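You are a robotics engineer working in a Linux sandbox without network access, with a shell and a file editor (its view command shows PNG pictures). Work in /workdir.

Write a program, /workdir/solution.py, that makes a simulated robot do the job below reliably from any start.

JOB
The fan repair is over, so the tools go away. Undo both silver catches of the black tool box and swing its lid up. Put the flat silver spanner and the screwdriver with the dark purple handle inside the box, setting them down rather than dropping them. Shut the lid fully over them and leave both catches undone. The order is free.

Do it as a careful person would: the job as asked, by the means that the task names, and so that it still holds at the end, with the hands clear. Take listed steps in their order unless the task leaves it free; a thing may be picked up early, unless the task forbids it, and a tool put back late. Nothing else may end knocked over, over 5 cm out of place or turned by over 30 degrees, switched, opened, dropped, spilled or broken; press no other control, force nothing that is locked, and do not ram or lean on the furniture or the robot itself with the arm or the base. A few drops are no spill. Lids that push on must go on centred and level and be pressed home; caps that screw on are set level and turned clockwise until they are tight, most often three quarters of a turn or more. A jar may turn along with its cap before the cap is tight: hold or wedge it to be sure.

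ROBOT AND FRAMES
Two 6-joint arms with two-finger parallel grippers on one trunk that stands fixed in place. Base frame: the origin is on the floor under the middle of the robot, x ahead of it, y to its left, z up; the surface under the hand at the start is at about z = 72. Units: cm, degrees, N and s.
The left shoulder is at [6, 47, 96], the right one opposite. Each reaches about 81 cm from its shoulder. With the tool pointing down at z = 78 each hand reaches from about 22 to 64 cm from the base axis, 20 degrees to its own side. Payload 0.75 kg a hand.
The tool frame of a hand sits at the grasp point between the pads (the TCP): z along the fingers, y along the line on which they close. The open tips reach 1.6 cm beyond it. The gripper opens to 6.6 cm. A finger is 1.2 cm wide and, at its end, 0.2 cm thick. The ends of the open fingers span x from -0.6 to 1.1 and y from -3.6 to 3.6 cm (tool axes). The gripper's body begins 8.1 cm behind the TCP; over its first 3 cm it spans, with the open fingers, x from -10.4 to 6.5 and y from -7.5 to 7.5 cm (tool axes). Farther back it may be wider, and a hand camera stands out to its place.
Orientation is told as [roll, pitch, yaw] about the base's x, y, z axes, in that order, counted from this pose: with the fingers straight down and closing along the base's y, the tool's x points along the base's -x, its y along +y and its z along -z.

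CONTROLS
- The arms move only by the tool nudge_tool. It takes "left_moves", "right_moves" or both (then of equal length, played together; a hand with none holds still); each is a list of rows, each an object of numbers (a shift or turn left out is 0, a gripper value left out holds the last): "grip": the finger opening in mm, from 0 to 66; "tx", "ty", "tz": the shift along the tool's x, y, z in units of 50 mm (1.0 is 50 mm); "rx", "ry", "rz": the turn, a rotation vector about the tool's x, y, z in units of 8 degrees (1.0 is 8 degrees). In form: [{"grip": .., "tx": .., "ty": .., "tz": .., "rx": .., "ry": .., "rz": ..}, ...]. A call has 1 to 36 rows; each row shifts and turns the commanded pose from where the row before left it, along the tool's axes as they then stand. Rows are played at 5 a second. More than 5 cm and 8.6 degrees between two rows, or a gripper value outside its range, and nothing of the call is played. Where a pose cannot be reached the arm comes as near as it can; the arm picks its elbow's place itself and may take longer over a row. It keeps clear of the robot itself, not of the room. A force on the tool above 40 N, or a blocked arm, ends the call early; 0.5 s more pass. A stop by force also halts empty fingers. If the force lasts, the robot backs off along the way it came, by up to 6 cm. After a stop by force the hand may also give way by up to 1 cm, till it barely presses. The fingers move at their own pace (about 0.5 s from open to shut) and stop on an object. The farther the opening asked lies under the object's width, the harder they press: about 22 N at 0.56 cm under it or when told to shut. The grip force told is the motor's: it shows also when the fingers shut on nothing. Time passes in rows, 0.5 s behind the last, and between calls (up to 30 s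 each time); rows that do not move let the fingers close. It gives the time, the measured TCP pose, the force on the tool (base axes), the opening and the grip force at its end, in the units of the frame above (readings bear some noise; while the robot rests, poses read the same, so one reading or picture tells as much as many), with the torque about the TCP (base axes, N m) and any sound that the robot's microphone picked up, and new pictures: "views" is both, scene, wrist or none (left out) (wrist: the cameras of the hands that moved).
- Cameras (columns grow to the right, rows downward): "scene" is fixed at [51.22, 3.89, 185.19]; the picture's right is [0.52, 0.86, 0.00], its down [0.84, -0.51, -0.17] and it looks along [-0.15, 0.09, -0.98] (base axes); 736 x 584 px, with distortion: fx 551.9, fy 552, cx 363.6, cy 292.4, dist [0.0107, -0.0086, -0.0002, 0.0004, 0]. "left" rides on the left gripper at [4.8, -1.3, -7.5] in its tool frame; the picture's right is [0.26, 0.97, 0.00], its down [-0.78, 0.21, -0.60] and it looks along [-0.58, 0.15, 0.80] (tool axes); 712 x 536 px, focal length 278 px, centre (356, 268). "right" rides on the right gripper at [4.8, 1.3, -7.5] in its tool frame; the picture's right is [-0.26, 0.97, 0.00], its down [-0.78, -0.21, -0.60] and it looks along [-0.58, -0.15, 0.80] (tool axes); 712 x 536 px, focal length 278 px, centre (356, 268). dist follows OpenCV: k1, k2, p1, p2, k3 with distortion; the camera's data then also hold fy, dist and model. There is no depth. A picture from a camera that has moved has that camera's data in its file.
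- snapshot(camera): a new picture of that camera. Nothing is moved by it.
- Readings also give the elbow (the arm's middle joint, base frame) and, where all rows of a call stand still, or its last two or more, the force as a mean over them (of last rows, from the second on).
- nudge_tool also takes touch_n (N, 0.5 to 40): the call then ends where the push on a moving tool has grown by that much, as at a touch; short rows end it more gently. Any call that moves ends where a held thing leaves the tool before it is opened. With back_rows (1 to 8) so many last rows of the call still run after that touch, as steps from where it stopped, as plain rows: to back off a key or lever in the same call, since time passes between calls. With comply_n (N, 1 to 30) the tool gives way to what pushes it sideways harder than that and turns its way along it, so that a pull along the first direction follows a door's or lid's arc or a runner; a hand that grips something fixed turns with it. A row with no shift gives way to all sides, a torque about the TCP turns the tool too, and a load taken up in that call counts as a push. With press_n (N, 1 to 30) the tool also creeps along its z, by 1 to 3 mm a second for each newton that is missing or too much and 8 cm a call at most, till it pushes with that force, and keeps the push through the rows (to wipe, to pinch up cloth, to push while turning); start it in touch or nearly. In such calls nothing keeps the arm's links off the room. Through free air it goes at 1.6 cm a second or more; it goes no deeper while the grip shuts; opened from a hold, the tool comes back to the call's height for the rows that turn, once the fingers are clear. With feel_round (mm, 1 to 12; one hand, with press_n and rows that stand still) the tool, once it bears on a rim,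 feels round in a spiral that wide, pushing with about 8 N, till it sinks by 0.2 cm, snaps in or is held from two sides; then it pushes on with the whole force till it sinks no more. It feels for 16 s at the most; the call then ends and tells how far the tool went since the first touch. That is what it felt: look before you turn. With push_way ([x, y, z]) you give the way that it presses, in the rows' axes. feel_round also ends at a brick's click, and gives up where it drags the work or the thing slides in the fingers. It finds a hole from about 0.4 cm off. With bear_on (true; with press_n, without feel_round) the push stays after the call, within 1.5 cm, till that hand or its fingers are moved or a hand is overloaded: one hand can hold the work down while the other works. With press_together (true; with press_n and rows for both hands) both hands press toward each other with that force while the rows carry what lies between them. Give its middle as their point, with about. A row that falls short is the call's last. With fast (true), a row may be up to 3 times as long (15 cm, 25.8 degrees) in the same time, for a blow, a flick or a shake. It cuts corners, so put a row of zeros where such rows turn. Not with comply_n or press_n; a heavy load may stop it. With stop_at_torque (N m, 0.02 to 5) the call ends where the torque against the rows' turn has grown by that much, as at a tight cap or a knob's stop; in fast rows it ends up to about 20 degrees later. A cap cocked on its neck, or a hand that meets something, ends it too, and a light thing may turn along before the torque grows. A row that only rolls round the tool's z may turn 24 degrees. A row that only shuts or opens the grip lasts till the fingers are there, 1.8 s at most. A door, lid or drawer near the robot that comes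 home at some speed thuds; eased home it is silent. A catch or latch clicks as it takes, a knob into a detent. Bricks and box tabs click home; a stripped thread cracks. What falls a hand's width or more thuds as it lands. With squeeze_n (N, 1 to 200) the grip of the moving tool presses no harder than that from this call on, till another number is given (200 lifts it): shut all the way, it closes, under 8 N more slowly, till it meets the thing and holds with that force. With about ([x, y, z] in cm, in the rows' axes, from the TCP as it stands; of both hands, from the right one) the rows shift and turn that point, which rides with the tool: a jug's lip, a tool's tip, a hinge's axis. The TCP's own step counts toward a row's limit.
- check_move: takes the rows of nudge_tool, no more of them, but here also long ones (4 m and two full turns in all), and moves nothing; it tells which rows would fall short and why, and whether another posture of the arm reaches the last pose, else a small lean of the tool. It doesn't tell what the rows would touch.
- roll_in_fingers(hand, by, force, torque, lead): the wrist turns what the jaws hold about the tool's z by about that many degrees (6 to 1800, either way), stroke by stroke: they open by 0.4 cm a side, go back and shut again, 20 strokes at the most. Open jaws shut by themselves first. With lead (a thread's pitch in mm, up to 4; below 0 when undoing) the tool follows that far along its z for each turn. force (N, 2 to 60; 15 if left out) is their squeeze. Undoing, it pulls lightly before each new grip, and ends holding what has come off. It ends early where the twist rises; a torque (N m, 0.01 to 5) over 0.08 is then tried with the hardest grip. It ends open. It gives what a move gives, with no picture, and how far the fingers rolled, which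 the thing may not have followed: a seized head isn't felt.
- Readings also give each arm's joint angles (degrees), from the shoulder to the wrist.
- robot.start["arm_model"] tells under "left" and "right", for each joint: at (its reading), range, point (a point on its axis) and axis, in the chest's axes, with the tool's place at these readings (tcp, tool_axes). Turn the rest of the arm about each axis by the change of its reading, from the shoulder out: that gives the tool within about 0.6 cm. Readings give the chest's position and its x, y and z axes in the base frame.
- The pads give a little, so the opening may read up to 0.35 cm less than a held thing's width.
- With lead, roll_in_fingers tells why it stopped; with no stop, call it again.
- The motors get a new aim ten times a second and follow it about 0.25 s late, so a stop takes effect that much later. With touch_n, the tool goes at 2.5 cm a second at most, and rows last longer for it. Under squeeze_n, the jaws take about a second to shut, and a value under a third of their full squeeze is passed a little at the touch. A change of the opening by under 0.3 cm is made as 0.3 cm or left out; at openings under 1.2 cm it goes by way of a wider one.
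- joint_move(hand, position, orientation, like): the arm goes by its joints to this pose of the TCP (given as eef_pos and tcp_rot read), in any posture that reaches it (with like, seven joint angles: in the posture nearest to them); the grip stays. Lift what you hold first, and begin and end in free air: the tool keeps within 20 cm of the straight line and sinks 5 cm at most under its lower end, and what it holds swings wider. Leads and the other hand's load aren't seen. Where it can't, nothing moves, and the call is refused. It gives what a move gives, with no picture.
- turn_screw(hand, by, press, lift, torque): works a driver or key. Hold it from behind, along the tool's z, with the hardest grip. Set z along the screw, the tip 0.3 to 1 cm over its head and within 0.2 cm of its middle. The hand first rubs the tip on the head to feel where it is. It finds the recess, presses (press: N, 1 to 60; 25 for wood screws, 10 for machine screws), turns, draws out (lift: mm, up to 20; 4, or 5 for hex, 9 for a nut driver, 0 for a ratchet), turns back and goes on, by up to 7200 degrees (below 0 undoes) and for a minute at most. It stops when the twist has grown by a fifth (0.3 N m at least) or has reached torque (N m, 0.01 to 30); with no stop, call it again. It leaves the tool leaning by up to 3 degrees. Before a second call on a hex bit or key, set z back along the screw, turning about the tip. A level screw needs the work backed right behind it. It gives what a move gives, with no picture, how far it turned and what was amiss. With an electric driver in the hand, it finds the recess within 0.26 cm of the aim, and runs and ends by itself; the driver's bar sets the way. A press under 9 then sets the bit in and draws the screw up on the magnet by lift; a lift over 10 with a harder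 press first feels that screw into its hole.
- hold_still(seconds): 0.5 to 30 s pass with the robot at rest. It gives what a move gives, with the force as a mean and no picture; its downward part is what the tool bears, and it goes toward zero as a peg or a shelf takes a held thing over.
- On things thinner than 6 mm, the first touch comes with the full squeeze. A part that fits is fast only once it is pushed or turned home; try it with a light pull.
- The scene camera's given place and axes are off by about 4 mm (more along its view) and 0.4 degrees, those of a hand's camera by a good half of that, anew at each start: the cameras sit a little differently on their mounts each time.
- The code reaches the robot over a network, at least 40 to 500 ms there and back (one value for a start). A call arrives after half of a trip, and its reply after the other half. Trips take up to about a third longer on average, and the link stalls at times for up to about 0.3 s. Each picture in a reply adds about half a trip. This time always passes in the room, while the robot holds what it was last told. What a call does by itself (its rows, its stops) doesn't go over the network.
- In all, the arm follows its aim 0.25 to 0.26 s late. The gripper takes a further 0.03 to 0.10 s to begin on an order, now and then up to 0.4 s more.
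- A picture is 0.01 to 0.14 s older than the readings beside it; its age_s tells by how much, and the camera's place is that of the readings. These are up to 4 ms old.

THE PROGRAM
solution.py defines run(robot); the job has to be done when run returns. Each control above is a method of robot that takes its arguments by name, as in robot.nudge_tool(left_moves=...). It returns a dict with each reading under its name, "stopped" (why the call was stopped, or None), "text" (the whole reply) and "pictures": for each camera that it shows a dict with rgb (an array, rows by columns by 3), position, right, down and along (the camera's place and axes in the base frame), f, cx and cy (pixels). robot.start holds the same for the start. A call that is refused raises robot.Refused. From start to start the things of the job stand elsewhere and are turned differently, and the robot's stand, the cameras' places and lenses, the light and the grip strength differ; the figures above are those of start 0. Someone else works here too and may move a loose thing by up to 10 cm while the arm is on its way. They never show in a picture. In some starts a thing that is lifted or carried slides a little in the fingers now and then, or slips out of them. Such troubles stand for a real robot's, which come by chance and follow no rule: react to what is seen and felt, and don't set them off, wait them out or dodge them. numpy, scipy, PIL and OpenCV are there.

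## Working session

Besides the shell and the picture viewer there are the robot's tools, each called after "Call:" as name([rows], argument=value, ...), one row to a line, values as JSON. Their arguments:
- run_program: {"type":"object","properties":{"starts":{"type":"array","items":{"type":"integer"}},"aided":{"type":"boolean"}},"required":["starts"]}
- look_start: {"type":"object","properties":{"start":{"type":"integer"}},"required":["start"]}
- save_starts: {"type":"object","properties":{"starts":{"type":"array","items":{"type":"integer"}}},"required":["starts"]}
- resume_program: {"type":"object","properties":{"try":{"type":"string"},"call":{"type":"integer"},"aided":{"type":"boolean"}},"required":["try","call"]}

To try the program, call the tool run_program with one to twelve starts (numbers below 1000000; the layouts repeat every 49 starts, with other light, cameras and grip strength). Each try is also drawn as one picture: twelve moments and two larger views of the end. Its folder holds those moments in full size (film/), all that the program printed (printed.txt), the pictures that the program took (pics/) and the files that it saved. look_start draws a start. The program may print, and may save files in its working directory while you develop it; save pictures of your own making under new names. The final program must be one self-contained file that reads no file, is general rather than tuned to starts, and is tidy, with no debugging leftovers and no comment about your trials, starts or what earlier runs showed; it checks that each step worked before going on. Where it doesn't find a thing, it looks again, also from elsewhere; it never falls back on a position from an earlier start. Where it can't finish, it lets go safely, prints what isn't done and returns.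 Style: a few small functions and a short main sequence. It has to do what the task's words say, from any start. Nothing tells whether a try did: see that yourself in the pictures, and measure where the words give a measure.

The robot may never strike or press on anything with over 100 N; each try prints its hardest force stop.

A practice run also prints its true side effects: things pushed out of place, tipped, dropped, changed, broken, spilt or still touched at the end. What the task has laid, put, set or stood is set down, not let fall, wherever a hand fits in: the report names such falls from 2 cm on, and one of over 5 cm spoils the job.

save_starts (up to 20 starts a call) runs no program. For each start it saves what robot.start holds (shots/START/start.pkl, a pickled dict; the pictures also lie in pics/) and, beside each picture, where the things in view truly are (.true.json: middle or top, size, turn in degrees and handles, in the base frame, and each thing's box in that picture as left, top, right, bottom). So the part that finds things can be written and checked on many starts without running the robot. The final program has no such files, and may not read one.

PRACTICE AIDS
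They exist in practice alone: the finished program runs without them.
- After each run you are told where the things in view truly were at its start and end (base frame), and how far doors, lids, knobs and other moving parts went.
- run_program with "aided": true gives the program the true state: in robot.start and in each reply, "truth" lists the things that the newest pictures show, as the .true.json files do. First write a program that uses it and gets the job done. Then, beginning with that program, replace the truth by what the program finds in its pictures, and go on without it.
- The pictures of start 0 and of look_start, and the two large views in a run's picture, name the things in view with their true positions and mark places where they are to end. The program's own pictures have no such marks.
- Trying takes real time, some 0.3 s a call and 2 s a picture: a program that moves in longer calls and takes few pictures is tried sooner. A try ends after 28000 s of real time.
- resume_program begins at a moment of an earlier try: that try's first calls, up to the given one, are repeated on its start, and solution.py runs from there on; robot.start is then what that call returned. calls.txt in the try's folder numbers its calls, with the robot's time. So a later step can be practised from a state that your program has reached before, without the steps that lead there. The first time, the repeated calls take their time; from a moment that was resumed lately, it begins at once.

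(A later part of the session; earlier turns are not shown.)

Call:
run_program(starts=[6,26,0,21], aided=true)

```text
start 6: the program ran to its end; ended at 370 s after 112 calls; force stops 0; side effects: none; picture: runs/017_start6/film.png
truly, at the start (base frame, cm): left tool box catch middle [58.8, -18.1, 84.3], turned to 0.0 degrees (shut 0.0, open 100.0); right tool box catch middle [57.1, 4.2, 84.3], turned to 0.0 degrees (shut 0.0, open 100.0); tool box lid middle [46.8, -7.8, 88.7], turned to -0.0 degrees (shut 0.0, open 105.0); spanner middle [28.7, 28.6, 72.4], turned 39.0 degrees; tool box middle [46.7, -7.8, 78.1], turned 94.0 degrees; cross-head screwdriver middle [25.4, 2.3, 73.5], turned -85.0 degrees
truly, at the end (base frame, cm): left tool box catch middle [60.4, -16.2, 81.4], turned to 100.0 degrees (shut 0.0, open 100.0); right tool box catch middle [56.7, 5.9, 81.4], turned to 100.0 degrees (shut 0.0, open 100.0); tool box lid middle [46.3, -7.2, 88.7], turned to -0.0 degrees (shut 0.0, open 105.0); spanner middle [28.7, 28.6, 72.4], turned 39.0 degrees; tool box middle [46.2, -7.2, 78.1], turned 100.0 degrees; cross-head screwdriver middle [25.4, 2.3, 73.5], turned -85.0 degrees
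truly, parts that move: left tool box catch turns from 0 (shut) to 100 (open) degrees: 0 at the start, 0 to 100 on the way, 100 at the end; right tool box catch turns from 0 (shut) to 100 (open) degrees: 0 at the start, 0 to 100 on the way, 100 at the end; tool box lid turns from 0 (shut) to 105 (open) degrees: -0 at the start, -0 to 105 on the way, -0 at the end; right table drawer slides from 0 (shut) to 300 (open) mm: 0 at the start, 0 to 0 on the way, 0 at the end
survey [46.81 -7.74  4.46] [46.67 -7.8   4.31]
saved s1 t 120.1
  slide_box r 139.5 n 32 err [-0.05 -0.15 -0.16] gap 6.61 l 0.0 r 0.0 lid -0.0 box [45.9, -7.7, 78.1] 82.0 t0  
  slide_box r 143.8 n 16 err [ 0.07 -0.05 -0.03] gap 6.61 l 0.0 r 0.0 lid -0.0 box [45.9, -7.7, 78.1] 82.0 t0  
look [46.03 -7.66 -7.98] 0 [0.95, 0.34]
  undo_catch r 171.9 n 32 err [ 0.05 -0.17 -0.05] gap 0.0 l 99.9 r 0.0 lid -0.0 box [45.9, -7.7, 78.1] 82.0 t0 heard: click 
  undo_catch r 173.4 n 2 err [ 0.06 -0.15  0.16] gap 0.0 l 99.9 r 0.0 lid -0.0 box [45.9, -7.7, 78.1] 82.0 t0  
look [46.02 -7.66 -8.07] 0 [0.94, 0.33]
  slide_box r 194.5 n 32 err [ 0.17 -0.09  0.08] gap 6.61 l 99.9 r 0.0 lid -0.0 box [46.3, -7.8, 78.1] 101.0 t0  
  slide_box r 201.2 n 28 err [ 0.08 -0.13  0.16] gap 6.55 l 100.0 r 0.0 lid -0.0 box [46.4, -7.7, 78.1] 116.0 t0  
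look [46.3  -7.74 26.14] 0 [0.89, 0.4]
  undo_catch l 229.8 n 31 err [ 0.23 -0.13  0.03] gap 0.0 l 100.0 r 99.9 lid -0.0 box [46.4, -7.7, 78.1] 116.0 t0 heard: click 
look [46.31 -7.74 26.26] 0 [0.88, 0.41]
  slide_box r 253.8 n 32 err [ 0.01  0.04 -0.13] gap 6.61 l 100.0 r 100.0 lid -0.0 box [46.7, -7.6, 78.1] 100.0 t0  
  slide_box r 258.2 n 17 err [ 0.24 -0.06  0.15] gap 6.55 l 100.0 r 100.0 lid -0.0 box [46.7, -7.6, 78.1] 100.0 t0  
look [46.69 -7.52  9.58] 0 [0.93, 0.38]
saved s2 t 263.9
  swing_by_handle l 285.3 n 1 err [0.11 0.04 0.11] gap 2.21 l 100.0 r 100.0 lid -0.0 box [46.7, -7.6, 78.1] 100.0 t0  
  swing_by_handle l 292.8 n 32 err [ 0.84  0.43 -0.23] gap 2.18 l 100.0 r 100.0 lid 46.3 box [46.3, -7.3, 78.1] 100.0 t0  
  swing_by_handle l 299.1 n 25 err [0.26 0.03 0.43] gap 2.21 l 100.0 r 100.0 lid 97.1 box [46.2, -7.5, 78.2] 100.0 t0  
  swing_by_handle l 300.3 n 1 err [-0.26 -0.23 -0.16] gap 5.49 l 100.0 r 100.0 lid 100.8 box [46.2, -7.5, 78.1] 100.0 t0  
look [46.18 -7.47  9.88] 105 [0.74, 0.85]
saved s3 t 322.1
  swing_by_handle l 346.7 n 1 err [0.36 0.32 0.03] gap 2.21 l 100.0 r 100.0 lid 100.3 box [46.2, -7.5, 78.1] 100.0 t0  
  swing_by_handle l 354.2 n 32 err [ 0.62  0.54 -0.4 ] gap 2.21 l 100.0 r 100.0 lid 40.4 box [46.1, -7.3, 78.1] 100.0 t0  
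  swing_by_handle l 360.1 n 24 err [ 0.07  0.59 -0.19] gap 2.21 l 100.0 r 100.0 lid -0.0 box [46.2, -7.2, 78.1] 100.0 t0 heard: thud 
  swing_by_handle l 361.3 n 1 err [ 0.57  0.4  -0.06] gap 5.52 l 100.0 r 100.0 lid -0.0 box [46.2, -7.2, 78.1] 100.0 t0  
look [46.24 -7.18  9.46] 0 [0.93, 0.38]

start 26: the program crashed; ended at 140 s after 36 calls; force stops 0; side effects: none; picture: runs/017_start26/film.png
truly, at the start (base frame, cm): left tool box catch middle [59.1, -31.1, 84.3], turned to 0.0 degrees (shut 0.0, open 100.0); right tool box catch middle [60.7, -8.7, 84.3], turned to 0.0 degrees (shut 0.0, open 100.0); tool box lid middle [48.7, -19.1, 88.7], turned to -0.0 degrees (shut 0.0, open 105.0); spanner middle [41.3, 23.0, 72.4], turned -147.0 degrees; tool box middle [48.6, -19.1, 78.1], turned 86.0 degrees; cross-head screwdriver middle [26.7, -14.8, 73.5], turned 67.0 degrees
truly, at the end (base frame, cm): left tool box catch middle [60.3, -31.2, 81.4], turned to 99.9 degrees (shut 0.0, open 100.0); right tool box catch middle [60.6, -8.7, 84.3], turned to 0.0 degrees (shut 0.0, open 100.0); tool box lid middle [48.7, -19.1, 88.7], turned to -0.0 degrees (shut 0.0, open 105.0); spanner middle [41.3, 23.0, 72.4], turned -147.0 degrees; tool box middle [48.6, -19.1, 78.1], turned 86.0 degrees; cross-head screwdriver middle [26.7, -14.8, 73.5], turned 67.0 degrees
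truly, parts that move: left tool box catch turns from 0 (shut) to 100 (open) degrees: 0 at the start, 0 to 99.9 on the way, 99.9 at the end; right tool box catch turns from 0 (shut) to 100 (open) degrees: 0 at the start, 0 to 0 on the way, 0 at the end; tool box lid turns from 0 (shut) to 105 (open) degrees: -0 at the start, -0 to -0 on the way, -0 at the end
survey [ 48.95 -18.78  -3.74] [ 48.6  -19.12  -3.99]
saved s1 t 112.2
  undo_catch r 134.5 n 32 err [ 0.13 -0.16  0.08] gap 0.0 l 99.9 r 0.0 lid -0.0 box [48.6, -19.1, 78.1] 86.0 t0 heard: click 
look [ 48.93 -18.78  -3.81] 0 [0.87, 0.3]
Traceback (most recent call last):
  File "solution.py", line 873, in run
    for side in sorted((-1,1),key=lambda side:catch_plan(b,side,b.box)[0]): undo_catch(b,side)
                                                                            ~~~~~~~~~~^^^^^^^^
  File "solution.py", line 777, in undo_catch
    slide_box(bench, reachable_place(bench, side))
                     ~~~~~~~~~~~~~~~^^^^^^^^^^^^^
  File "solution.py", line 771, in reachable_place
    raise Unfinished("a catch is out of reach")
<run_path>.Unfinished: a catch is out of reach

start 0: the program ran to its end; ended at 233 s after 60 calls; force stops 0; side effects: tool box was pushed out of place; picture: runs/017_start0/film.png
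truly, at the start (base frame, cm): left tool box catch middle [34.6, 1.2, 84.3], turned to 0.0 degrees (shut 0.0, open 100.0); right tool box catch middle [34.6, -21.2, 84.3], turned to 0.0 degrees (shut 0.0, open 100.0); tool box lid middle [45.8, -10.0, 88.7], turned to -0.0 degrees (shut 0.0, open 105.0); spanner middle [35.7, 32.0, 72.4], turned -126.0 degrees; tool box middle [45.9, -10.0, 78.1], turned -90.0 degrees; cross-head screwdriver middle [27.9, -8.3, 73.5], turned -88.0 degrees
truly, at the end (base frame, cm): left tool box catch middle [26.6, -1.1, 81.4], turned to 100.0 degrees (shut 0.0, open 100.0); right tool box catch middle [28.7, -23.4, 81.4], turned to 100.0 degrees (shut 0.0, open 100.0); tool box lid middle [40.0, -11.1, 88.7], turned to -0.0 degrees (shut 0.0, open 105.0); spanner middle [35.7, 32.0, 72.4], turned -126.0 degrees; tool box middle [40.1, -11.1, 78.1], turned -85.0 degrees; cross-head screwdriver middle [27.9, -8.3, 73.5], turned -88.0 degrees
truly, parts that move: left tool box catch turns from 0 (shut) to 100 (open) degrees: 0 at the start, 0 to 100 on the way, 100 at the end; right tool box catch turns from 0 (shut) to 100 (open) degrees: 0 at the start, 0 to 100 on the way, 100 at the end; tool box lid turns from 0 (shut) to 105 (open) degrees: -0 at the start, -0 to 105 on the way, -0 at the end
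survey [ 46.83  -9.52 180.43] [ 45.9 -10.  180. ]
saved s1 t 109.3
  undo_catch l 132.3 n 32 err [-0.08 -0.19  0.24] gap 0.0 l 99.9 r 0.0 lid -0.0 box [45.9, -10.0, 78.1] -90.0 t0 heard: click 
  undo_catch l 133.9 n 2 err [-0.07 -0.12  0.19] gap 0.0 l 99.9 r 0.0 lid -0.0 box [45.9, -10.0, 78.1] -90.0 t0  
look [ 46.79  -9.54 180.28] 0 [0.86, 0.36]
  undo_catch r 155.5 n 32 err [0.05 0.12 0.1 ] gap 0.0 l 99.9 r 99.9 lid -0.0 box [45.9, -10.0, 78.1] -90.0 t0 heard: click 
  undo_catch r 156.8 n 1 err [0.05 0.14 0.17] gap 0.0 l 99.9 r 99.9 lid -0.0 box [45.9, -10.0, 78.1] -90.0 t0  
look [ 46.81  -9.54 180.35] 0 [0.85, 0.34]
saved s2 t 161.6
  swing_by_rim r 176.4 n 32 err [-0.13 -0.08 -0.39] gap 6.61 l 100.0 r 100.0 lid 19.8 box [46.2, -10.0, 78.1] -90.0 t0  
  swing_by_rim r 183.9 n 32 err [-0.04 -0.13 -0.47] gap 0.95 l 100.0 r 100.0 lid 83.6 box [45.7, -10.1, 78.1] -90.0 t0  
  swing_by_rim r 190.5 n 27 err [-0.11 -0.21  0.11] gap 3.99 l 100.0 r 100.0 lid 105.0 box [45.7, -10.1, 78.1] -90.0 t0  
look [ 46.86  -9.76 180.52] 105 [0.64, 0.99]
saved s3 t 196.9
  swing_by_rim r 213.7 n 32 err [-0.19  0.1  -0.37] gap 1.1 l 100.0 r 100.0 lid 76.7 box [46.0, -10.1, 78.1] -90.0 t0  
  swing_by_rim r 221.3 n 32 err [ 0.29 -0.7  -0.68] gap 6.46 l 100.0 r 100.0 lid 11.5 box [42.5, -10.2, 78.1] -89.0 t0  
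  swing_by_rim r 226.4 n 20 err [ 0.26 -0.55 -0.43] gap 6.61 l 100.0 r 100.0 lid 2.9 box [39.8, -10.0, 78.1] -88.0 t0  
  travel r 232.6 n 23 err [-0.22  0.04  0.19] gap 6.57 l 100.0 r 100.0 lid -0.0 box [40.1, -11.1, 78.1] -85.0 t0 heard: thud 
look [ 41.16 -10.66 185.67] 0 [0.91, 0.37]

start 21: the program ran to its end; ended at 254 s after 68 calls; force stops 0; side effects: none; picture: runs/017_start21/film.png
truly, at the start (base frame, cm): left tool box catch middle [44.6, 11.2, 84.3], turned to 0.0 degrees (shut 0.0, open 100.0); right tool box catch middle [44.6, -11.2, 84.3], turned to 0.0 degrees (shut 0.0, open 100.0); tool box lid middle [55.8, 0.0, 88.7], turned to -0.0 degrees (shut 0.0, open 105.0); spanner middle [38.6, 36.3, 72.4], turned -8.0 degrees; tool box middle [55.9, 0.0, 78.1], turned -90.0 degrees; cross-head screwdriver middle [29.3, 17.4, 73.5], turned -92.0 degrees
truly, at the end (base frame, cm): left tool box catch middle [40.4, 12.5, 81.4], turned to 100.0 degrees (shut 0.0, open 100.0); right tool box catch middle [37.8, -9.7, 81.4], turned to 100.0 degrees (shut 0.0, open 100.0); tool box lid middle [51.5, -0.1, 88.7], turned to -0.0 degrees (shut 0.0, open 105.0); spanner middle [38.6, 36.3, 72.4], turned -8.0 degrees; tool box middle [51.5, -0.1, 78.1], turned -97.0 degrees; cross-head screwdriver middle [29.3, 17.4, 73.5], turned -92.0 degrees
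truly, parts that move: left tool box catch turns from 0 (shut) to 100 (open) degrees: 0 at the start, 0 to 100 on the way, 100 at the end; right tool box catch turns from 0 (shut) to 100 (open) degrees: 0 at the start, 0 to 100 on the way, 100 at the end; tool box lid turns from 0 (shut) to 105 (open) degrees: -0 at the start, -0 to 105 on the way, -0 at the end
survey [ 56.06  -0.21 179.61] [ 55.9   0.  180. ]
saved s1 t 114.6
  undo_catch r 139.0 n 32 err [-0.12 -0.03 -0.38] gap 0.0 l 0.0 r 100.0 lid -0.0 box [55.9, 0.0, 78.1] -90.0 t0 heard: click 
  undo_catch r 140.2 n 1 err [-0.11 -0.03 -0.33] gap 0.0 l 0.0 r 100.0 lid -0.0 box [55.9, 0.0, 78.1] -90.0 t0  
look [ 56.1   -0.21 179.78] 0 [0.84, 0.38]
  undo_catch l 163.8 n 32 err [-0.13  0.08 -0.09] gap 0.0 l 99.9 r 100.0 lid -0.0 box [55.9, 0.0, 78.1] -90.0 t0 heard: click 
  undo_catch l 165.1 n 1 err [-0.25  0.08 -0.15] gap 0.0 l 99.9 r 100.0 lid -0.0 box [55.9, 0.0, 78.1] -90.0 t0  
look [ 56.09  -0.21 179.76] 0 [0.82, 0.38]
saved s2 t 170.5
  swing_by_rim r 185.7 n 32 err [-0.17  0.01 -0.39] gap 6.42 l 100.0 r 100.0 lid 17.4 box [56.5, 0.1, 78.1] -91.0 t0  
  swing_by_rim r 193.1 n 32 err [-0.23  0.34 -0.31] gap 0.48 l 100.0 r 100.0 lid 57.9 box [56.0, -1.2, 78.1] -91.0 t0  
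  swing_by_rim r 200.5 n 32 err [-0.31  0.32 -0.3 ] gap 0.48 l 100.0 r 100.0 lid 92.3 box [56.2, -1.2, 78.1] -91.0 t0  
  swing_by_rim r 205.4 n 19 err [-0.13  0.04 -0.14] gap 3.99 l 100.0 r 100.0 lid 105.0 box [56.2, -1.2, 78.1] -91.0 t0  
look [ 56.52  -1.55 179.  ] 105 [0.8, 0.98]
saved s3 t 211.6
  swing_by_rim r 228.6 n 32 err [-0.01 -0.16 -0.3 ] gap 0.39 l 100.0 r 100.0 lid 91.3 box [56.4, -1.2, 78.1] -90.0 t0  
  swing_by_rim r 236.5 n 32 err [ 0.51 -0.82 -0.66] gap 6.12 l 100.0 r 100.0 lid 42.6 box [55.6, -0.7, 78.1] -93.0 t0  
  swing_by_rim r 244.2 n 32 err [ 0.8  -0.85  0.52] gap 6.6 l 100.0 r 100.0 lid 7.4 box [51.7, 0.0, 78.1] -97.0 t0  
  swing_by_rim r 246.1 n 10 err [ 4.94 -0.88 -0.53] gap 6.39 l 100.0 r 100.0 lid 4.5 box [51.6, 0.0, 78.1] -97.0 t0  NOT OK stopped in row 5 (right hand): the held thing left the tool; the commanded pose is now the measured one
  travel r 254.2 n 32 err [-0.02 -0.27 -0.04] gap 6.42 l 100.0 r 100.0 lid -0.0 box [51.5, -0.1, 78.1] -97.0 t0 heard: thud 
look [ 51.77  -0.29 172.99] 0 [0.84, 0.35]
```

```bash
cd /workdir; for r in runs/017_*; do echo == $r; cut -c1-200 $r/printed.txt; done
```

```text
== runs/017_start0
survey [ 46.83  -9.52 180.43] [ 45.9 -10.  180. ]
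saved s1 t 109.3
  undo_catch l 132.3 n 32 err [-0.08 -0.19  0.24] gap 0.0 l 99.9 r 0.0 lid -0.0 box [45.9, -10.0, 78.1] -90.0 t0 heard: click 
  undo_catch l 133.9 n 2 err [-0.07 -0.12  0.19] gap 0.0 l 99.9 r 0.0 lid -0.0 box [45.9, -10.0, 78.1] -90.0 t0  
look [ 46.79  -9.54 180.28] 0 [0.86, 0.36]
  undo_catch r 155.5 n 32 err [0.05 0.12 0.1 ] gap 0.0 l 99.9 r 99.9 lid -0.0 box [45.9, -10.0, 78.1] -90.0 t0 heard: click 
  undo_catch r 156.8 n 1 err [0.05 0.14 0.17] gap 0.0 l 99.9 r 99.9 lid -0.0 box [45.9, -10.0, 78.1] -90.0 t0  
look [ 46.81  -9.54 180.35] 0 [0.85, 0.34]
saved s2 t 161.6
  swing_by_rim r 176.4 n 32 err [-0.13 -0.08 -0.39] gap 6.61 l 100.0 r 100.0 lid 19.8 box [46.2, -10.0, 78.1] -90.0 t0  
  swing_by_rim r 183.9 n 32 err [-0.04 -0.13 -0.47] gap 0.95 l 100.0 r 100.0 lid 83.6 box [45.7, -10.1, 78.1] -90.0 t0  
  swing_by_rim r 190.5 n 27 err [-0.11 -0.21  0.11] gap 3.99 l 100.0 r 100.0 lid 105.0 box [45.7, -10.1, 78.1] -90.0 t0  
look [ 46.86  -9.76 180.52] 105 [0.64, 0.99]
saved s3 t 196.9
  swing_by_rim r 213.7 n 32 err [-0.19  0.1  -0.37] gap 1.1 l 100.0 r 100.0 lid 76.7 box [46.0, -10.1, 78.1] -90.0 t0  
  swing_by_rim r 221.3 n 32 err [ 0.29 -0.7  -0.68] gap 6.46 l 100.0 r 100.0 lid 11.5 box [42.5, -10.2, 78.1] -89.0 t0  
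  swing_by_rim r 226.4 n 20 err [ 0.26 -0.55 -0.43] gap 6.61 l 100.0 r 100.0 lid 2.9 box [39.8, -10.0, 78.1] -88.0 t0  
  travel r 232.6 n 23 err [-0.22  0.04  0.19] gap 6.57 l 100.0 r 100.0 lid -0.0 box [40.1, -11.1, 78.1] -85.0 t0 heard: thud 
look [ 41.16 -10.66 185.67] 0 [0.91, 0.37]
== runs/017_start21
survey [ 56.06  -0.21 179.61] [ 55.9   0.  180. ]
saved s1 t 114.6
  undo_catch r 139.0 n 32 err [-0.12 -0.03 -0.38] gap 0.0 l 0.0 r 100.0 lid -0.0 box [55.9, 0.0, 78.1] -90.0 t0 heard: click 
  undo_catch r 140.2 n 1 err [-0.11 -0.03 -0.33] gap 0.0 l 0.0 r 100.0 lid -0.0 box [55.9, 0.0, 78.1] -90.0 t0  
look [ 56.1   -0.21 179.78] 0 [0.84, 0.38]
  undo_catch l 163.8 n 32 err [-0.13  0.08 -0.09] gap 0.0 l 99.9 r 100.0 lid -0.0 box [55.9, 0.0, 78.1] -90.0 t0 heard: click 
  undo_catch l 165.1 n 1 err [-0.25  0.08 -0.15] gap 0.0 l 99.9 r 100.0 lid -0.0 box [55.9, 0.0, 78.1] -90.0 t0  
look [ 56.09  -0.21 179.76] 0 [0.82, 0.38]
saved s2 t 170.5
  swing_by_rim r 185.7 n 32 err [-0.17  0.01 -0.39] gap 6.42 l 100.0 r 100.0 lid 17.4 box [56.5, 0.1, 78.1] -91.0 t0  
  swing_by_rim r 193.1 n 32 err [-0.23  0.34 -0.31] gap 0.48 l 100.0 r 100.0 lid 57.9 box [56.0, -1.2, 78.1] -91.0 t0  
  swing_by_rim r 200.5 n 32 err [-0.31  0.32 -0.3 ] gap 0.48 l 100.0 r 100.0 lid 92.3 box [56.2, -1.2, 78.1] -91.0 t0  
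  swing_by_rim r 205.4 n 19 err [-0.13  0.04 -0.14] gap 3.99 l 100.0 r 100.0 lid 105.0 box [56.2, -1.2, 78.1] -91.0 t0  
look [ 56.52  -1.55 179.  ] 105 [0.8, 0.98]
saved s3 t 211.6
  swing_by_rim r 228.6 n 32 err [-0.01 -0.16 -0.3 ] gap 0.39 l 100.0 r 100.0 lid 91.3 box [56.4, -1.2, 78.1] -90.0 t0  
  swing_by_rim r 236.5 n 32 err [ 0.51 -0.82 -0.66] gap 6.12 l 100.0 r 100.0 lid 42.6 box [55.6, -0.7, 78.1] -93.0 t0  
  swing_by_rim r 244.2 n 32 err [ 0.8  -0.85  0.52] gap 6.6 l 100.0 r 100.0 lid 7.4 box [51.7, 0.0, 78.1] -97.0 t0  
  swing_by_rim r 246.1 n 10 err [ 4.94 -0.88 -0.53] gap 6.39 l 100.0 r 100.0 lid 4.5 box [51.6, 0.0, 78.1] -97.0 t0  NOT OK stopped in row 5 (right hand): the held thing left the tool; the commanded p
  travel r 254.2 n 32 err [-0.02 -0.27 -0.04] gap 6.42 l 100.0 r 100.0 lid -0.0 box [51.5, -0.1, 78.1] -97.0 t0 heard: thud 
look [ 51.77  -0.29 172.99] 0 [0.84, 0.35]
== runs/017_start26
survey [ 48.95 -18.78  -3.74] [ 48.6  -19.12  -3.99]
saved s1 t 112.2
  undo_catch r 134.5 n 32 err [ 0.13 -0.16  0.08] gap 0.0 l 99.9 r 0.0 lid -0.0 box [48.6, -19.1, 78.1] 86.0 t0 heard: click 
look [ 48.93 -18.78  -3.81] 0 [0.87, 0.3]
Traceback (most recent call last):
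  File "solution.py", line 873, in run
    for side in sorted((-1,1),key=lambda side:catch_plan(b,side,b.box)[0]): undo_catch(b,side)
                                                                            ~~~~~~~~~~^^^^^^^^
  File "solution.py", line 777, in undo_catch
    slide_box(bench, reachable_place(bench, side))
                     ~~~~~~~~~~~~~~~^^^^^^^^^^^^^
  File "solution.py", line 771, in reachable_place
    raise Unfinished("a catch is out of reach")
<run_path>.Unfinished: a catch is out of reach
== runs/017_start6
survey [46.81 -7.74  4.46] [46.67 -7.8   4.31]
saved s1 t 120.1
  slide_box r 139.5 n 32 err [-0.05 -0.15 -0.16] gap 6.61 l 0.0 r 0.0 lid -0.0 box [45.9, -7.7, 78.1] 82.0 t0  
  slide_box r 143.8 n 16 err [ 0.07 -0.05 -0.03] gap 6.61 l 0.0 r 0.0 lid -0.0 box [45.9, -7.7, 78.1] 82.0 t0  
look [46.03 -7.66 -7.98] 0 [0.95, 0.34]
  undo_catch r 171.9 n 32 err [ 0.05 -0.17 -0.05] gap 0.0 l 99.9 r 0.0 lid -0.0 box [45.9, -7.7, 78.1] 82.0 t0 heard: click 
  undo_catch r 173.4 n 2 err [ 0.06 -0.15  0.16] gap 0.0 l 99.9 r 0.0 lid -0.0 box [45.9, -7.7, 78.1] 82.0 t0  
look [46.02 -7.66 -8.07] 0 [0.94, 0.33]
  slide_box r 194.5 n 32 err [ 0.17 -0.09  0.08] gap 6.61 l 99.9 r 0.0 lid -0.0 box [46.3, -7.8, 78.1] 101.0 t0  
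  slide_box r 201.2 n 28 err [ 0.08 -0.13  0.16] gap 6.55 l 100.0 r 0.0 lid -0.0 box [46.4, -7.7, 78.1] 116.0 t0  
look [46.3  -7.74 26.14] 0 [0.89, 0.4]
  undo_catch l 229.8 n 31 err [ 0.23 -0.13  0.03] gap 0.0 l 100.0 r 99.9 lid -0.0 box [46.4, -7.7, 78.1] 116.0 t0 heard: click 
look [46.31 -7.74 26.26] 0 [0.88, 0.41]
  slide_box r 253.8 n 32 err [ 0.01  0.04 -0.13] gap 6.61 l 100.0 r 100.0 lid -0.0 box [46.7, -7.6, 78.1] 100.0 t0  
  slide_box r 258.2 n 17 err [ 0.24 -0.06  0.15] gap 6.55 l 100.0 r 100.0 lid -0.0 box [46.7, -7.6, 78.1] 100.0 t0  
look [46.69 -7.52  9.58] 0 [0.93, 0.38]
saved s2 t 263.9
  swing_by_handle l 285.3 n 1 err [0.11 0.04 0.11] gap 2.21 l 100.0 r 100.0 lid -0.0 box [46.7, -7.6, 78.1] 100.0 t0  
  swing_by_handle l 292.8 n 32 err [ 0.84  0.43 -0.23] gap 2.18 l 100.0 r 100.0 lid 46.3 box [46.3, -7.3, 78.1] 100.0 t0  
  swing_by_handle l 299.1 n 25 err [0.26 0.03 0.43] gap 2.21 l 100.0 r 100.0 lid 97.1 box [46.2, -7.5, 78.2] 100.0 t0  
  swing_by_handle l 300.3 n 1 err [-0.26 -0.23 -0.16] gap 5.49 l 100.0 r 100.0 lid 100.8 box [46.2, -7.5, 78.1] 100.0 t0  
look [46.18 -7.47  9.88] 105 [0.74, 0.85]
saved s3 t 322.1
  swing_by_handle l 346.7 n 1 err [0.36 0.32 0.03] gap 2.21 l 100.0 r 100.0 lid 100.3 box [46.2, -7.5, 78.1] 100.0 t0  
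  swing_by_handle l 354.2 n 32 err [ 0.62  0.54 -0.4 ] gap 2.21 l 100.0 r 100.0 lid 40.4 box [46.1, -7.3, 78.1] 100.0 t0  
  swing_by_handle l 360.1 n 24 err [ 0.07  0.59 -0.19] gap 2.21 l 100.0 r 100.0 lid -0.0 box [46.2, -7.2, 78.1] 100.0 t0 heard: thud 
  swing_by_handle l 361.3 n 1 err [ 0.57  0.4  -0.06] gap 5.52 l 100.0 r 100.0 lid -0.0 box [46.2, -7.2, 78.1] 100.0 t0  
look [46.24 -7.18  9.46] 0 [0.93, 0.38]
```

```bash
cd /workdir && ls && wc -l src/*.py dev/*.py && cat mk.sh && cat src/p1.py
```

```text
__pycache__
crop.py
dev
last.sh
mk.sh
mont.py
old
pics
runs
shots
solution.py
src
start0
tab.py
v
   299 src/p1.py
   203 src/p2.py
    96 src/p3.py
    62 src/p4.py
   172 src/p5.py
    44 dev/arm0.py
    38 dev/cal1.py
    41 dev/cal2.py
    19 dev/cal3.py
    10 dev/cal4.py
    30 dev/cam.py
    18 dev/chk.py
    28 dev/e1.py
    42 dev/e10.py
    17 dev/e11.py
    22 dev/e12.py
    16 dev/e13.py
    10 dev/e14.py
    22 dev/e2.py
    22 dev/e3.py
    17 dev/e4.py
    20 dev/e5.py
    15 dev/e6.py
    28 dev/e7.py
    25 dev/e8.py
    29 dev/e9.py
    52 dev/fitlid.py
    20 dev/kin.py
    20 dev/lag.py
    23 dev/lag2.py
    30 dev/lib.py
    53 dev/lib0.py
    39 dev/sfm1.py
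    43 dev/sfm2.py
    56 dev/sfm3.py
    68 dev/sfm4.py
     7 dev/t1.py
    15 dev/t10.py
    10 dev/t11.py
    19 dev/t12.py
    11 dev/t13.py
    10 dev/t14.py
    12 dev/t15.py
     6 dev/t16.py
    10 dev/t17.py
    22 dev/t2.py
    17 dev/t3.py
     7 dev/t4.py
     5 dev/t5.py
    12 dev/t6.py
    16 dev/t7.py
    17 dev/t8.py
    13 dev/t9.py
    38 dev/util.py
  1996 total
#!/bin/bash
cd /workdir; cat src/p*.py dev/util.py dev/$1.py > solution.py; python -m py_compile solution.py
"""Put the spanner and the screwdriver away in the tool box. Units: cm and degrees."""
import itertools

import cv2
import numpy as np
from scipy.ndimage import map_coordinates
from scipy.spatial.transform import Rotation

X, Y, Z = 0, 1, 2
TABLE = 72.0


class Unfinished(Exception):
    """A step of the job could not be done."""


# ---------------------------------------------------------------- geometry

def shift(x=0.0, y=0.0, z=0.0):
    """Translations as 4x4 matrices; the arguments broadcast."""
    offset = np.stack(np.broadcast_arrays(x, y, z), -1)
    pose = np.tile(np.eye(4), offset.shape[:-1] + (1, 1))
    pose[..., :3, 3] = offset
    return pose


def rot(axis, angle):
    """Rotations about X, Y or Z as 4x4 matrices."""
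    i, j = (axis + 1) % 3, (axis + 2) % 3
    pose = np.tile(np.eye(4), np.shape(angle) + (1, 1))
    pose[..., i, i] = pose[..., j, j] = np.cos(np.radians(angle))
    pose[..., j, i] = np.sin(np.radians(angle))
    pose[..., i, j] = -pose[..., j, i]
    return pose


def small_pose(values):
    return shift(*values[:3]) @ rot(X, values[3]) @ rot(Y, values[4]) @ rot(Z, values[5])


def place(pose, points):
    """Points (n, 3) of a frame, seen from outside it."""
    return np.asarray(points, float) @ np.swapaxes(pose[..., :3, :3], -1, -2) + pose[..., None, :3, 3]


def unit(vectors):
    return vectors / np.linalg.norm(vectors, axis=-1, keepdims=True)


def angle_of(y, x):
    return np.degrees(np.arctan2(y, x))


def wrapped(angle):
    return (angle + 180) % 360 - 180


def step_size(step):
    """Length of a motion in cm, 2.5 degrees of turn counting as 1 cm."""
    turn = np.degrees(np.arccos(np.clip((np.trace(step, axis1=-2, axis2=-1) - 2) / 2, -1, 1)))
    return np.maximum(np.linalg.norm(step[..., :3, 3], axis=-1), turn / 2.5)


def fraction(step, share):
    part = shift(*share * step[:3, 3])
    part[:3, :3] = Rotation.from_rotvec(share * Rotation.from_matrix(step[:3, :3]).as_rotvec()).as_matrix()
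    return part


def resampled(points, lengths):
    """Evenly spaced points on a polyline, at most one unit of the given segment lengths apart."""
    along = np.r_[0, np.cumsum(lengths + 1e-6)]
    stops = np.linspace(0, along[-1], int(along[-1]) + 2)
    return np.stack([np.interp(stops, along, column) for column in points.T], -1)


def grid(*axes):
    """All combinations of the given values, one flat array per axis."""
    return [a.ravel() for a in np.meshgrid(*axes, indexing="ij")]


def choices(*axes):
    """Like grid, as columns that broadcast against the steps of a path."""
    return [column[:, None] for column in grid(*axes)]


inverse = np.linalg.inv

# ---------------------------------------------------------------- the arms

LOWEST = np.array([-45, -55, 27, -168, 12, -168])
HIGHEST = np.array([95, 66, 150, 168, 121, 168])
HAND_LENGTH, TIP = 19.97, 1.6


def link_poses(side, q):
    """Frames of the upper arm, the forearm and the tool; side is 1 (right) or -1 (left)."""
    q = np.moveaxis(np.asarray(q, float), -1, 0)
    upper = shift(6, -47 * side, 96) @ rot(Z, side * q[0]) @ rot(Y, q[1])
    fore = upper @ shift(5.95, 0, 30) @ rot(Y, q[2])
    wrist = fore @ shift(z=30) @ rot(Z, side * q[3]) @ rot(Y, q[4]) @ rot(Z, side * q[5])
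    return upper, fore, wrist @ shift(z=HAND_LENGTH)


def joints_for(side, tool):
    """Joint angles that give these tool poses; NaN where there are none."""
    x, y, z = np.moveaxis((tool @ shift(z=-HAND_LENGTH))[..., :3, 3] - [6, -47 * side, 96], -1, 0)
    upper, kink = np.hypot(5.95, 30), angle_of(5.95, 30)
    bend = np.arccos(np.clip((x * x + y * y + z * z - upper ** 2 - 900) / (60 * upper), -1, 1))
    waist, elbow = angle_of(y, x), np.degrees(bend) + kink
    shoulder = angle_of(np.hypot(x, y), z) - angle_of(30 * np.sin(bend), upper + 30 * np.cos(bend)) - kink
    rest = rot(Y, -shoulder - elbow) @ rot(Z, -waist) @ tool
    q = np.stack([side * waist, shoulder, elbow, side * angle_of(rest[..., 1, 2], rest[..., 0, 2]),
                  np.degrees(np.arccos(np.clip(rest[..., 2, 2], -1, 1))),
                  side * angle_of(rest[..., 2, 1], -rest[..., 2, 0])], -1)
    return np.where(((q >= LOWEST) & (q <= HIGHEST)).all(-1, keepdims=True), q, np.nan)


def gravity_load(q):
    """Rough gravity torque on each joint, in N m."""
    _, shoulder, elbow, roll, pitch, _ = np.moveaxis(np.radians(q), -1, 0)
    fore = shoulder + elbow
    hand = np.sin(fore) * np.cos(pitch) + np.cos(fore) * np.cos(roll) * np.sin(pitch)
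    at_elbow = 3.3 * np.sin(fore) + 0.65 * hand
    at_shoulder = at_elbow + 5.7 * np.sin(shoulder) + 1.1 * np.cos(shoulder)
    return at_shoulder[..., None] * np.eye(6)[1] + at_elbow[..., None] * np.eye(6)[2]


def servo_lag(q, way):
    """How far the command leads the joints while they move the given way (-1 to 1)."""
    load = gravity_load(q)
    return way * ([0.15, 0.5, 0.25, 0.25, 0.27, 0.18] + 0.09 * abs(load)) - load * [0, 0.22, 0.13, 0, 0, 0]


class Arm:
    """One arm, moved in true joint angles: reading errors and joint friction are made up for."""

    def __init__(self, robot, hand):
        self.robot, self.hand, self.side = robot, hand, 1 if hand == "right" else -1
        self.errors = np.zeros(14)      # joint offsets (6), sag (2), camera mount (6)
        self.reply, self.heard = robot.start, ""
        self.command, self.way = self.tool, np.zeros(6)
        self.grip = 6.6

    @property
    def reading(self):
        return np.delete(self.reply[self.hand + "_joint angles"], 2)

    @property
    def gap(self):
        return self.reply[self.hand + "_finger_gap"]

    @property
    def joints(self):
        return self.corrected(self.reading, self.errors)

    @property
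    def tool(self):
        return link_poses(self.side, self.joints)[2]

    @staticmethod
    def corrected(reading, errors):
        return reading + errors[:6] + gravity_load(reading) * np.r_[0, errors[6:8], 0, 0, 0]

    def camera_pose(self, reading, errors):
        mount = shift(4.8, 1.3 * self.side, -7.5) @ rot(Z, 90 + 14.83 * self.side) @ rot(X, -36.65)
        return link_poses(self.side, self.corrected(reading, errors))[2] @ small_pose(errors[8:]) @ mount

    def follow(self, path, grips=None, pace=2.5, free=True, **options):
        """Go through joint waypoints, about pace cm a row. Tells whether the arm got through."""
        grips = np.r_[self.grip, np.broadcast_to(self.grip if grips is None else grips, len(path))]
        points = np.c_[np.vstack([self.joints, path]), grips]
        points = resampled(points, abs(np.diff(points, axis=0)).max(1) / 2)
        tools = link_poses(self.side, points[:, :6])[2]
        steps = np.maximum(step_size(inverse(tools[:-1]) @ tools[1:]), abs(np.diff(points, axis=0)).max(1) / 3)
        points = resampled(points, steps / pace)
        for first in range(0, len(points) - 1, 32):
            if not self.play(points[first:first + 33], free, **(options if first + 33 >= len(points) else {})):
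                return False
        return True

    def play(self, points, free, **options):
        """One call of the robot; in free air its reply also corrects the tracked command."""
        rows = []
        for before, point in zip(points, points[1:]):
            q = point[:6]
            self.way = np.clip(self.way + (q - before[:6]) / 0.12, -1, 1)
            goal = link_poses(self.side, 2 * q - self.corrected(q, self.errors) + servo_lag(q, self.way))[2]
            step = inverse(self.command) @ goal
            step = fraction(step, min(1, 3.3 / (step_size(step) + 1e-9)))
            self.command = self.command @ step
            turn = Rotation.from_matrix(step[:3, :3]).as_rotvec(degrees=True)
            values = np.r_[step[:3, 3] / 5, turn / 8, np.clip(10 * point[6], 0, 66)]
            rows.append(dict(zip(("tx", "ty", "tz", "rx", "ry", "rz", "grip"), values.tolist())))
        self.grip = points[-1, 6]
        self.reply = self.robot.nudge_tool(**{self.hand + "_moves": rows + [{}] * 2}, **options)
        self.heard += "".join(line for line in self.reply["text"].splitlines() if "heard" in line)
        if self.reply["stopped"]:
            self.command, self.way = link_poses(self.side, self.reading)[2], np.zeros(6)
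            return False
        slip = inverse(self.command) @ link_poses(self.side, self.reading + servo_lag(self.reading, self.way))[2]
        if free:
            self.command = self.command @ fraction(slip, 0.8 * min(1, 1.5 / (step_size(slip) + 1e-9)))
        return step_size(slip) < 4

    def settle(self, q, within=0.12):
        """Home in on a joint pose in free air."""
        goal = link_poses(self.side, q)[2]
        for _ in range(4):
            if np.linalg.norm(place(self.tool, [[0, 0, TIP]]) - place(goal, [[0, 0, TIP]])) < within:
                break
            self.follow([q])


# ---------------------------------------------------------------- keeping clear

def hand_shape(gap, fingers=5):
    """Balls (x, y, z, radius) that cover the hand, in the tool frame; fewer finger sections leave out the tips."""
    balls = [(0, 0, z, 3.6) for z in (-13, -17, -20)] + [(5, 0, -8, 2.0), (-8, 0, -10.5, 2.6), (-7, 0, -13, 3.2)]
    balls += [(x, y, -9.8, 1.8) for x in (-1.2, 1.2) for y in (-5.9, -3, 0, 3, 5.9)]
    for back, thick, half in ((8, 2.4, 3.3), (6, 2.4, 3.0), (3.5, 1.6, 1.9), (1.5, 0.8, 1.1), (0.15, 0.3, 0.6))[:fingers]:
        balls += [(0.2 + i * (half - thick / 2), j * (gap + thick) / 2, TIP - back, thick / 2)
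                  for i in (-1, 1) for j in (-1, 1)]
    return np.array(balls)


def block(frame, low, high):
    """An obstacle: the inverse of its centre's pose, and its half sizes."""
    low, high = np.array(low, float), np.array(high, float)
    return inverse(frame @ shift(*(low + high) / 2)), (high - low) / 2


def distance(blocks, points):
    """Distance of points (..., n, 3) from the nearest obstacle."""
    nearest = np.inf
    for to_block, half in blocks:
        out = abs(place(to_block, points)) - half
        nearest = np.minimum(nearest, np.linalg.norm(np.maximum(out, 0), axis=-1) + np.minimum(out.max(-1), 0))
    return nearest


def clearance(side, q, shape, blocks):
    """Least room between the obstacles and the arm with this hand shape; -9 out of reach."""
    _, fore, tool = link_poses(side, q)
    points = np.concatenate([place(tool, shape[:, :3]), place(fore, [(0, 0, z) for z in range(0, 30, 5)])], -2)
    return np.nan_to_num((distance(blocks, points) - np.r_[shape[:, 3], [3.8] * 6]).min(-1), nan=-9)


ROBOT = [block(np.eye(4), (-30, -60, 78), (18, 60, 83.5)), block(np.eye(4), (-25, -8, 78), (-8, 8, 200))]
WALLS = [block(np.eye(4), (-50, -120, 0), (150, -76, 200)), block(np.eye(4), (-50, 85, 0), (150, 120, 200))]


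def table_top(height=0.0):
    return [block(np.eye(4), (-50, -120, 0), (150, 120, TABLE + height))]


def route(arm, goal, shape, blocks, room=3.0):
    """Joint waypoints to the goal that keep the room asked for, or as much as the ends have."""
    start, rng = arm.joints, np.random.default_rng(0)
    at_start, at_goal = clearance(arm.side, [start, goal], shape, blocks)
    share = np.linspace(0, 1, 33)[1:-1]
    needed = np.minimum(room, np.minimum(at_start + 12 * share, at_goal + 12 * (1 - share))) - 0.3
    for spread in (0, 8, 16, 16, 30, 30, 45):
        vias = np.array([2 * start + goal, start + 2 * goal]) / 3
        vias = vias + spread * (rng.normal(size=(150, 1, 6)) + 0.6 * rng.normal(size=(150, 2, 6)))
        vias = np.clip(vias[:150 if spread else 1], LOWEST, HIGHEST)
        ways = np.concatenate([np.tile(start, (len(vias), 1, 1)), vias, np.tile(goal, (len(vias), 1, 1))], 1)
        weights = np.maximum(1 - abs(3 * share[:, None] - np.arange(4)), 0)
        clear = (clearance(arm.side, weights @ ways, shape, blocks) >= needed).all(1)
        if clear.any():
            return ways[clear][np.linalg.norm(np.diff(ways[clear], axis=1), axis=2).sum(1).argmin(), 1:]
    raise Unfinished(f"no free way for the {arm.hand} arm")


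def travel(arm, goal, blocks, grip=None, load=(), **options):
    """Move through free air to a joint pose."""
    shape = np.vstack([hand_shape(arm.gap), hand_shape(arm.gap if grip is None else grip), *load])
    for pace in (2.5, 1.2, 1.2):
        if arm.follow(route(arm, goal, shape, blocks), grip, pace, **options):
            return
    raise Unfinished(f"the {arm.hand} arm is held up on its way")


def best_path(arms, tools, shape, blocks, room, cost=0.0):
    """The easiest of these tool paths (paths, poses, 4, 4) that keeps the room: (cost, arm, index, joint path)."""
    best = np.inf, None, None, None
    for arm in arms:
        q = joints_for(arm.side, tools)
        strain = np.maximum(1 - np.minimum(q - LOWEST, HIGHEST - q) / [10, 10, 20, 20, 20, 20], 0).sum(-1).max(-1)
        jump = abs(np.diff(q, axis=1)).max((1, 2))
        costs = np.where(jump < 30, cost + 2 * strain + jump / 30, np.inf)
        able = np.flatnonzero(costs < best[0])
        spare = (clearance(arm.side, q[able], shape, blocks) - room).min(-1)
        costs[able] += np.where(spare < 0, np.inf, np.maximum(1.5 - spare, 0))
        if costs.min() < best[0]:
            best = costs.min(), arm, costs.argmin(), q[costs.argmin()]
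    return best
```

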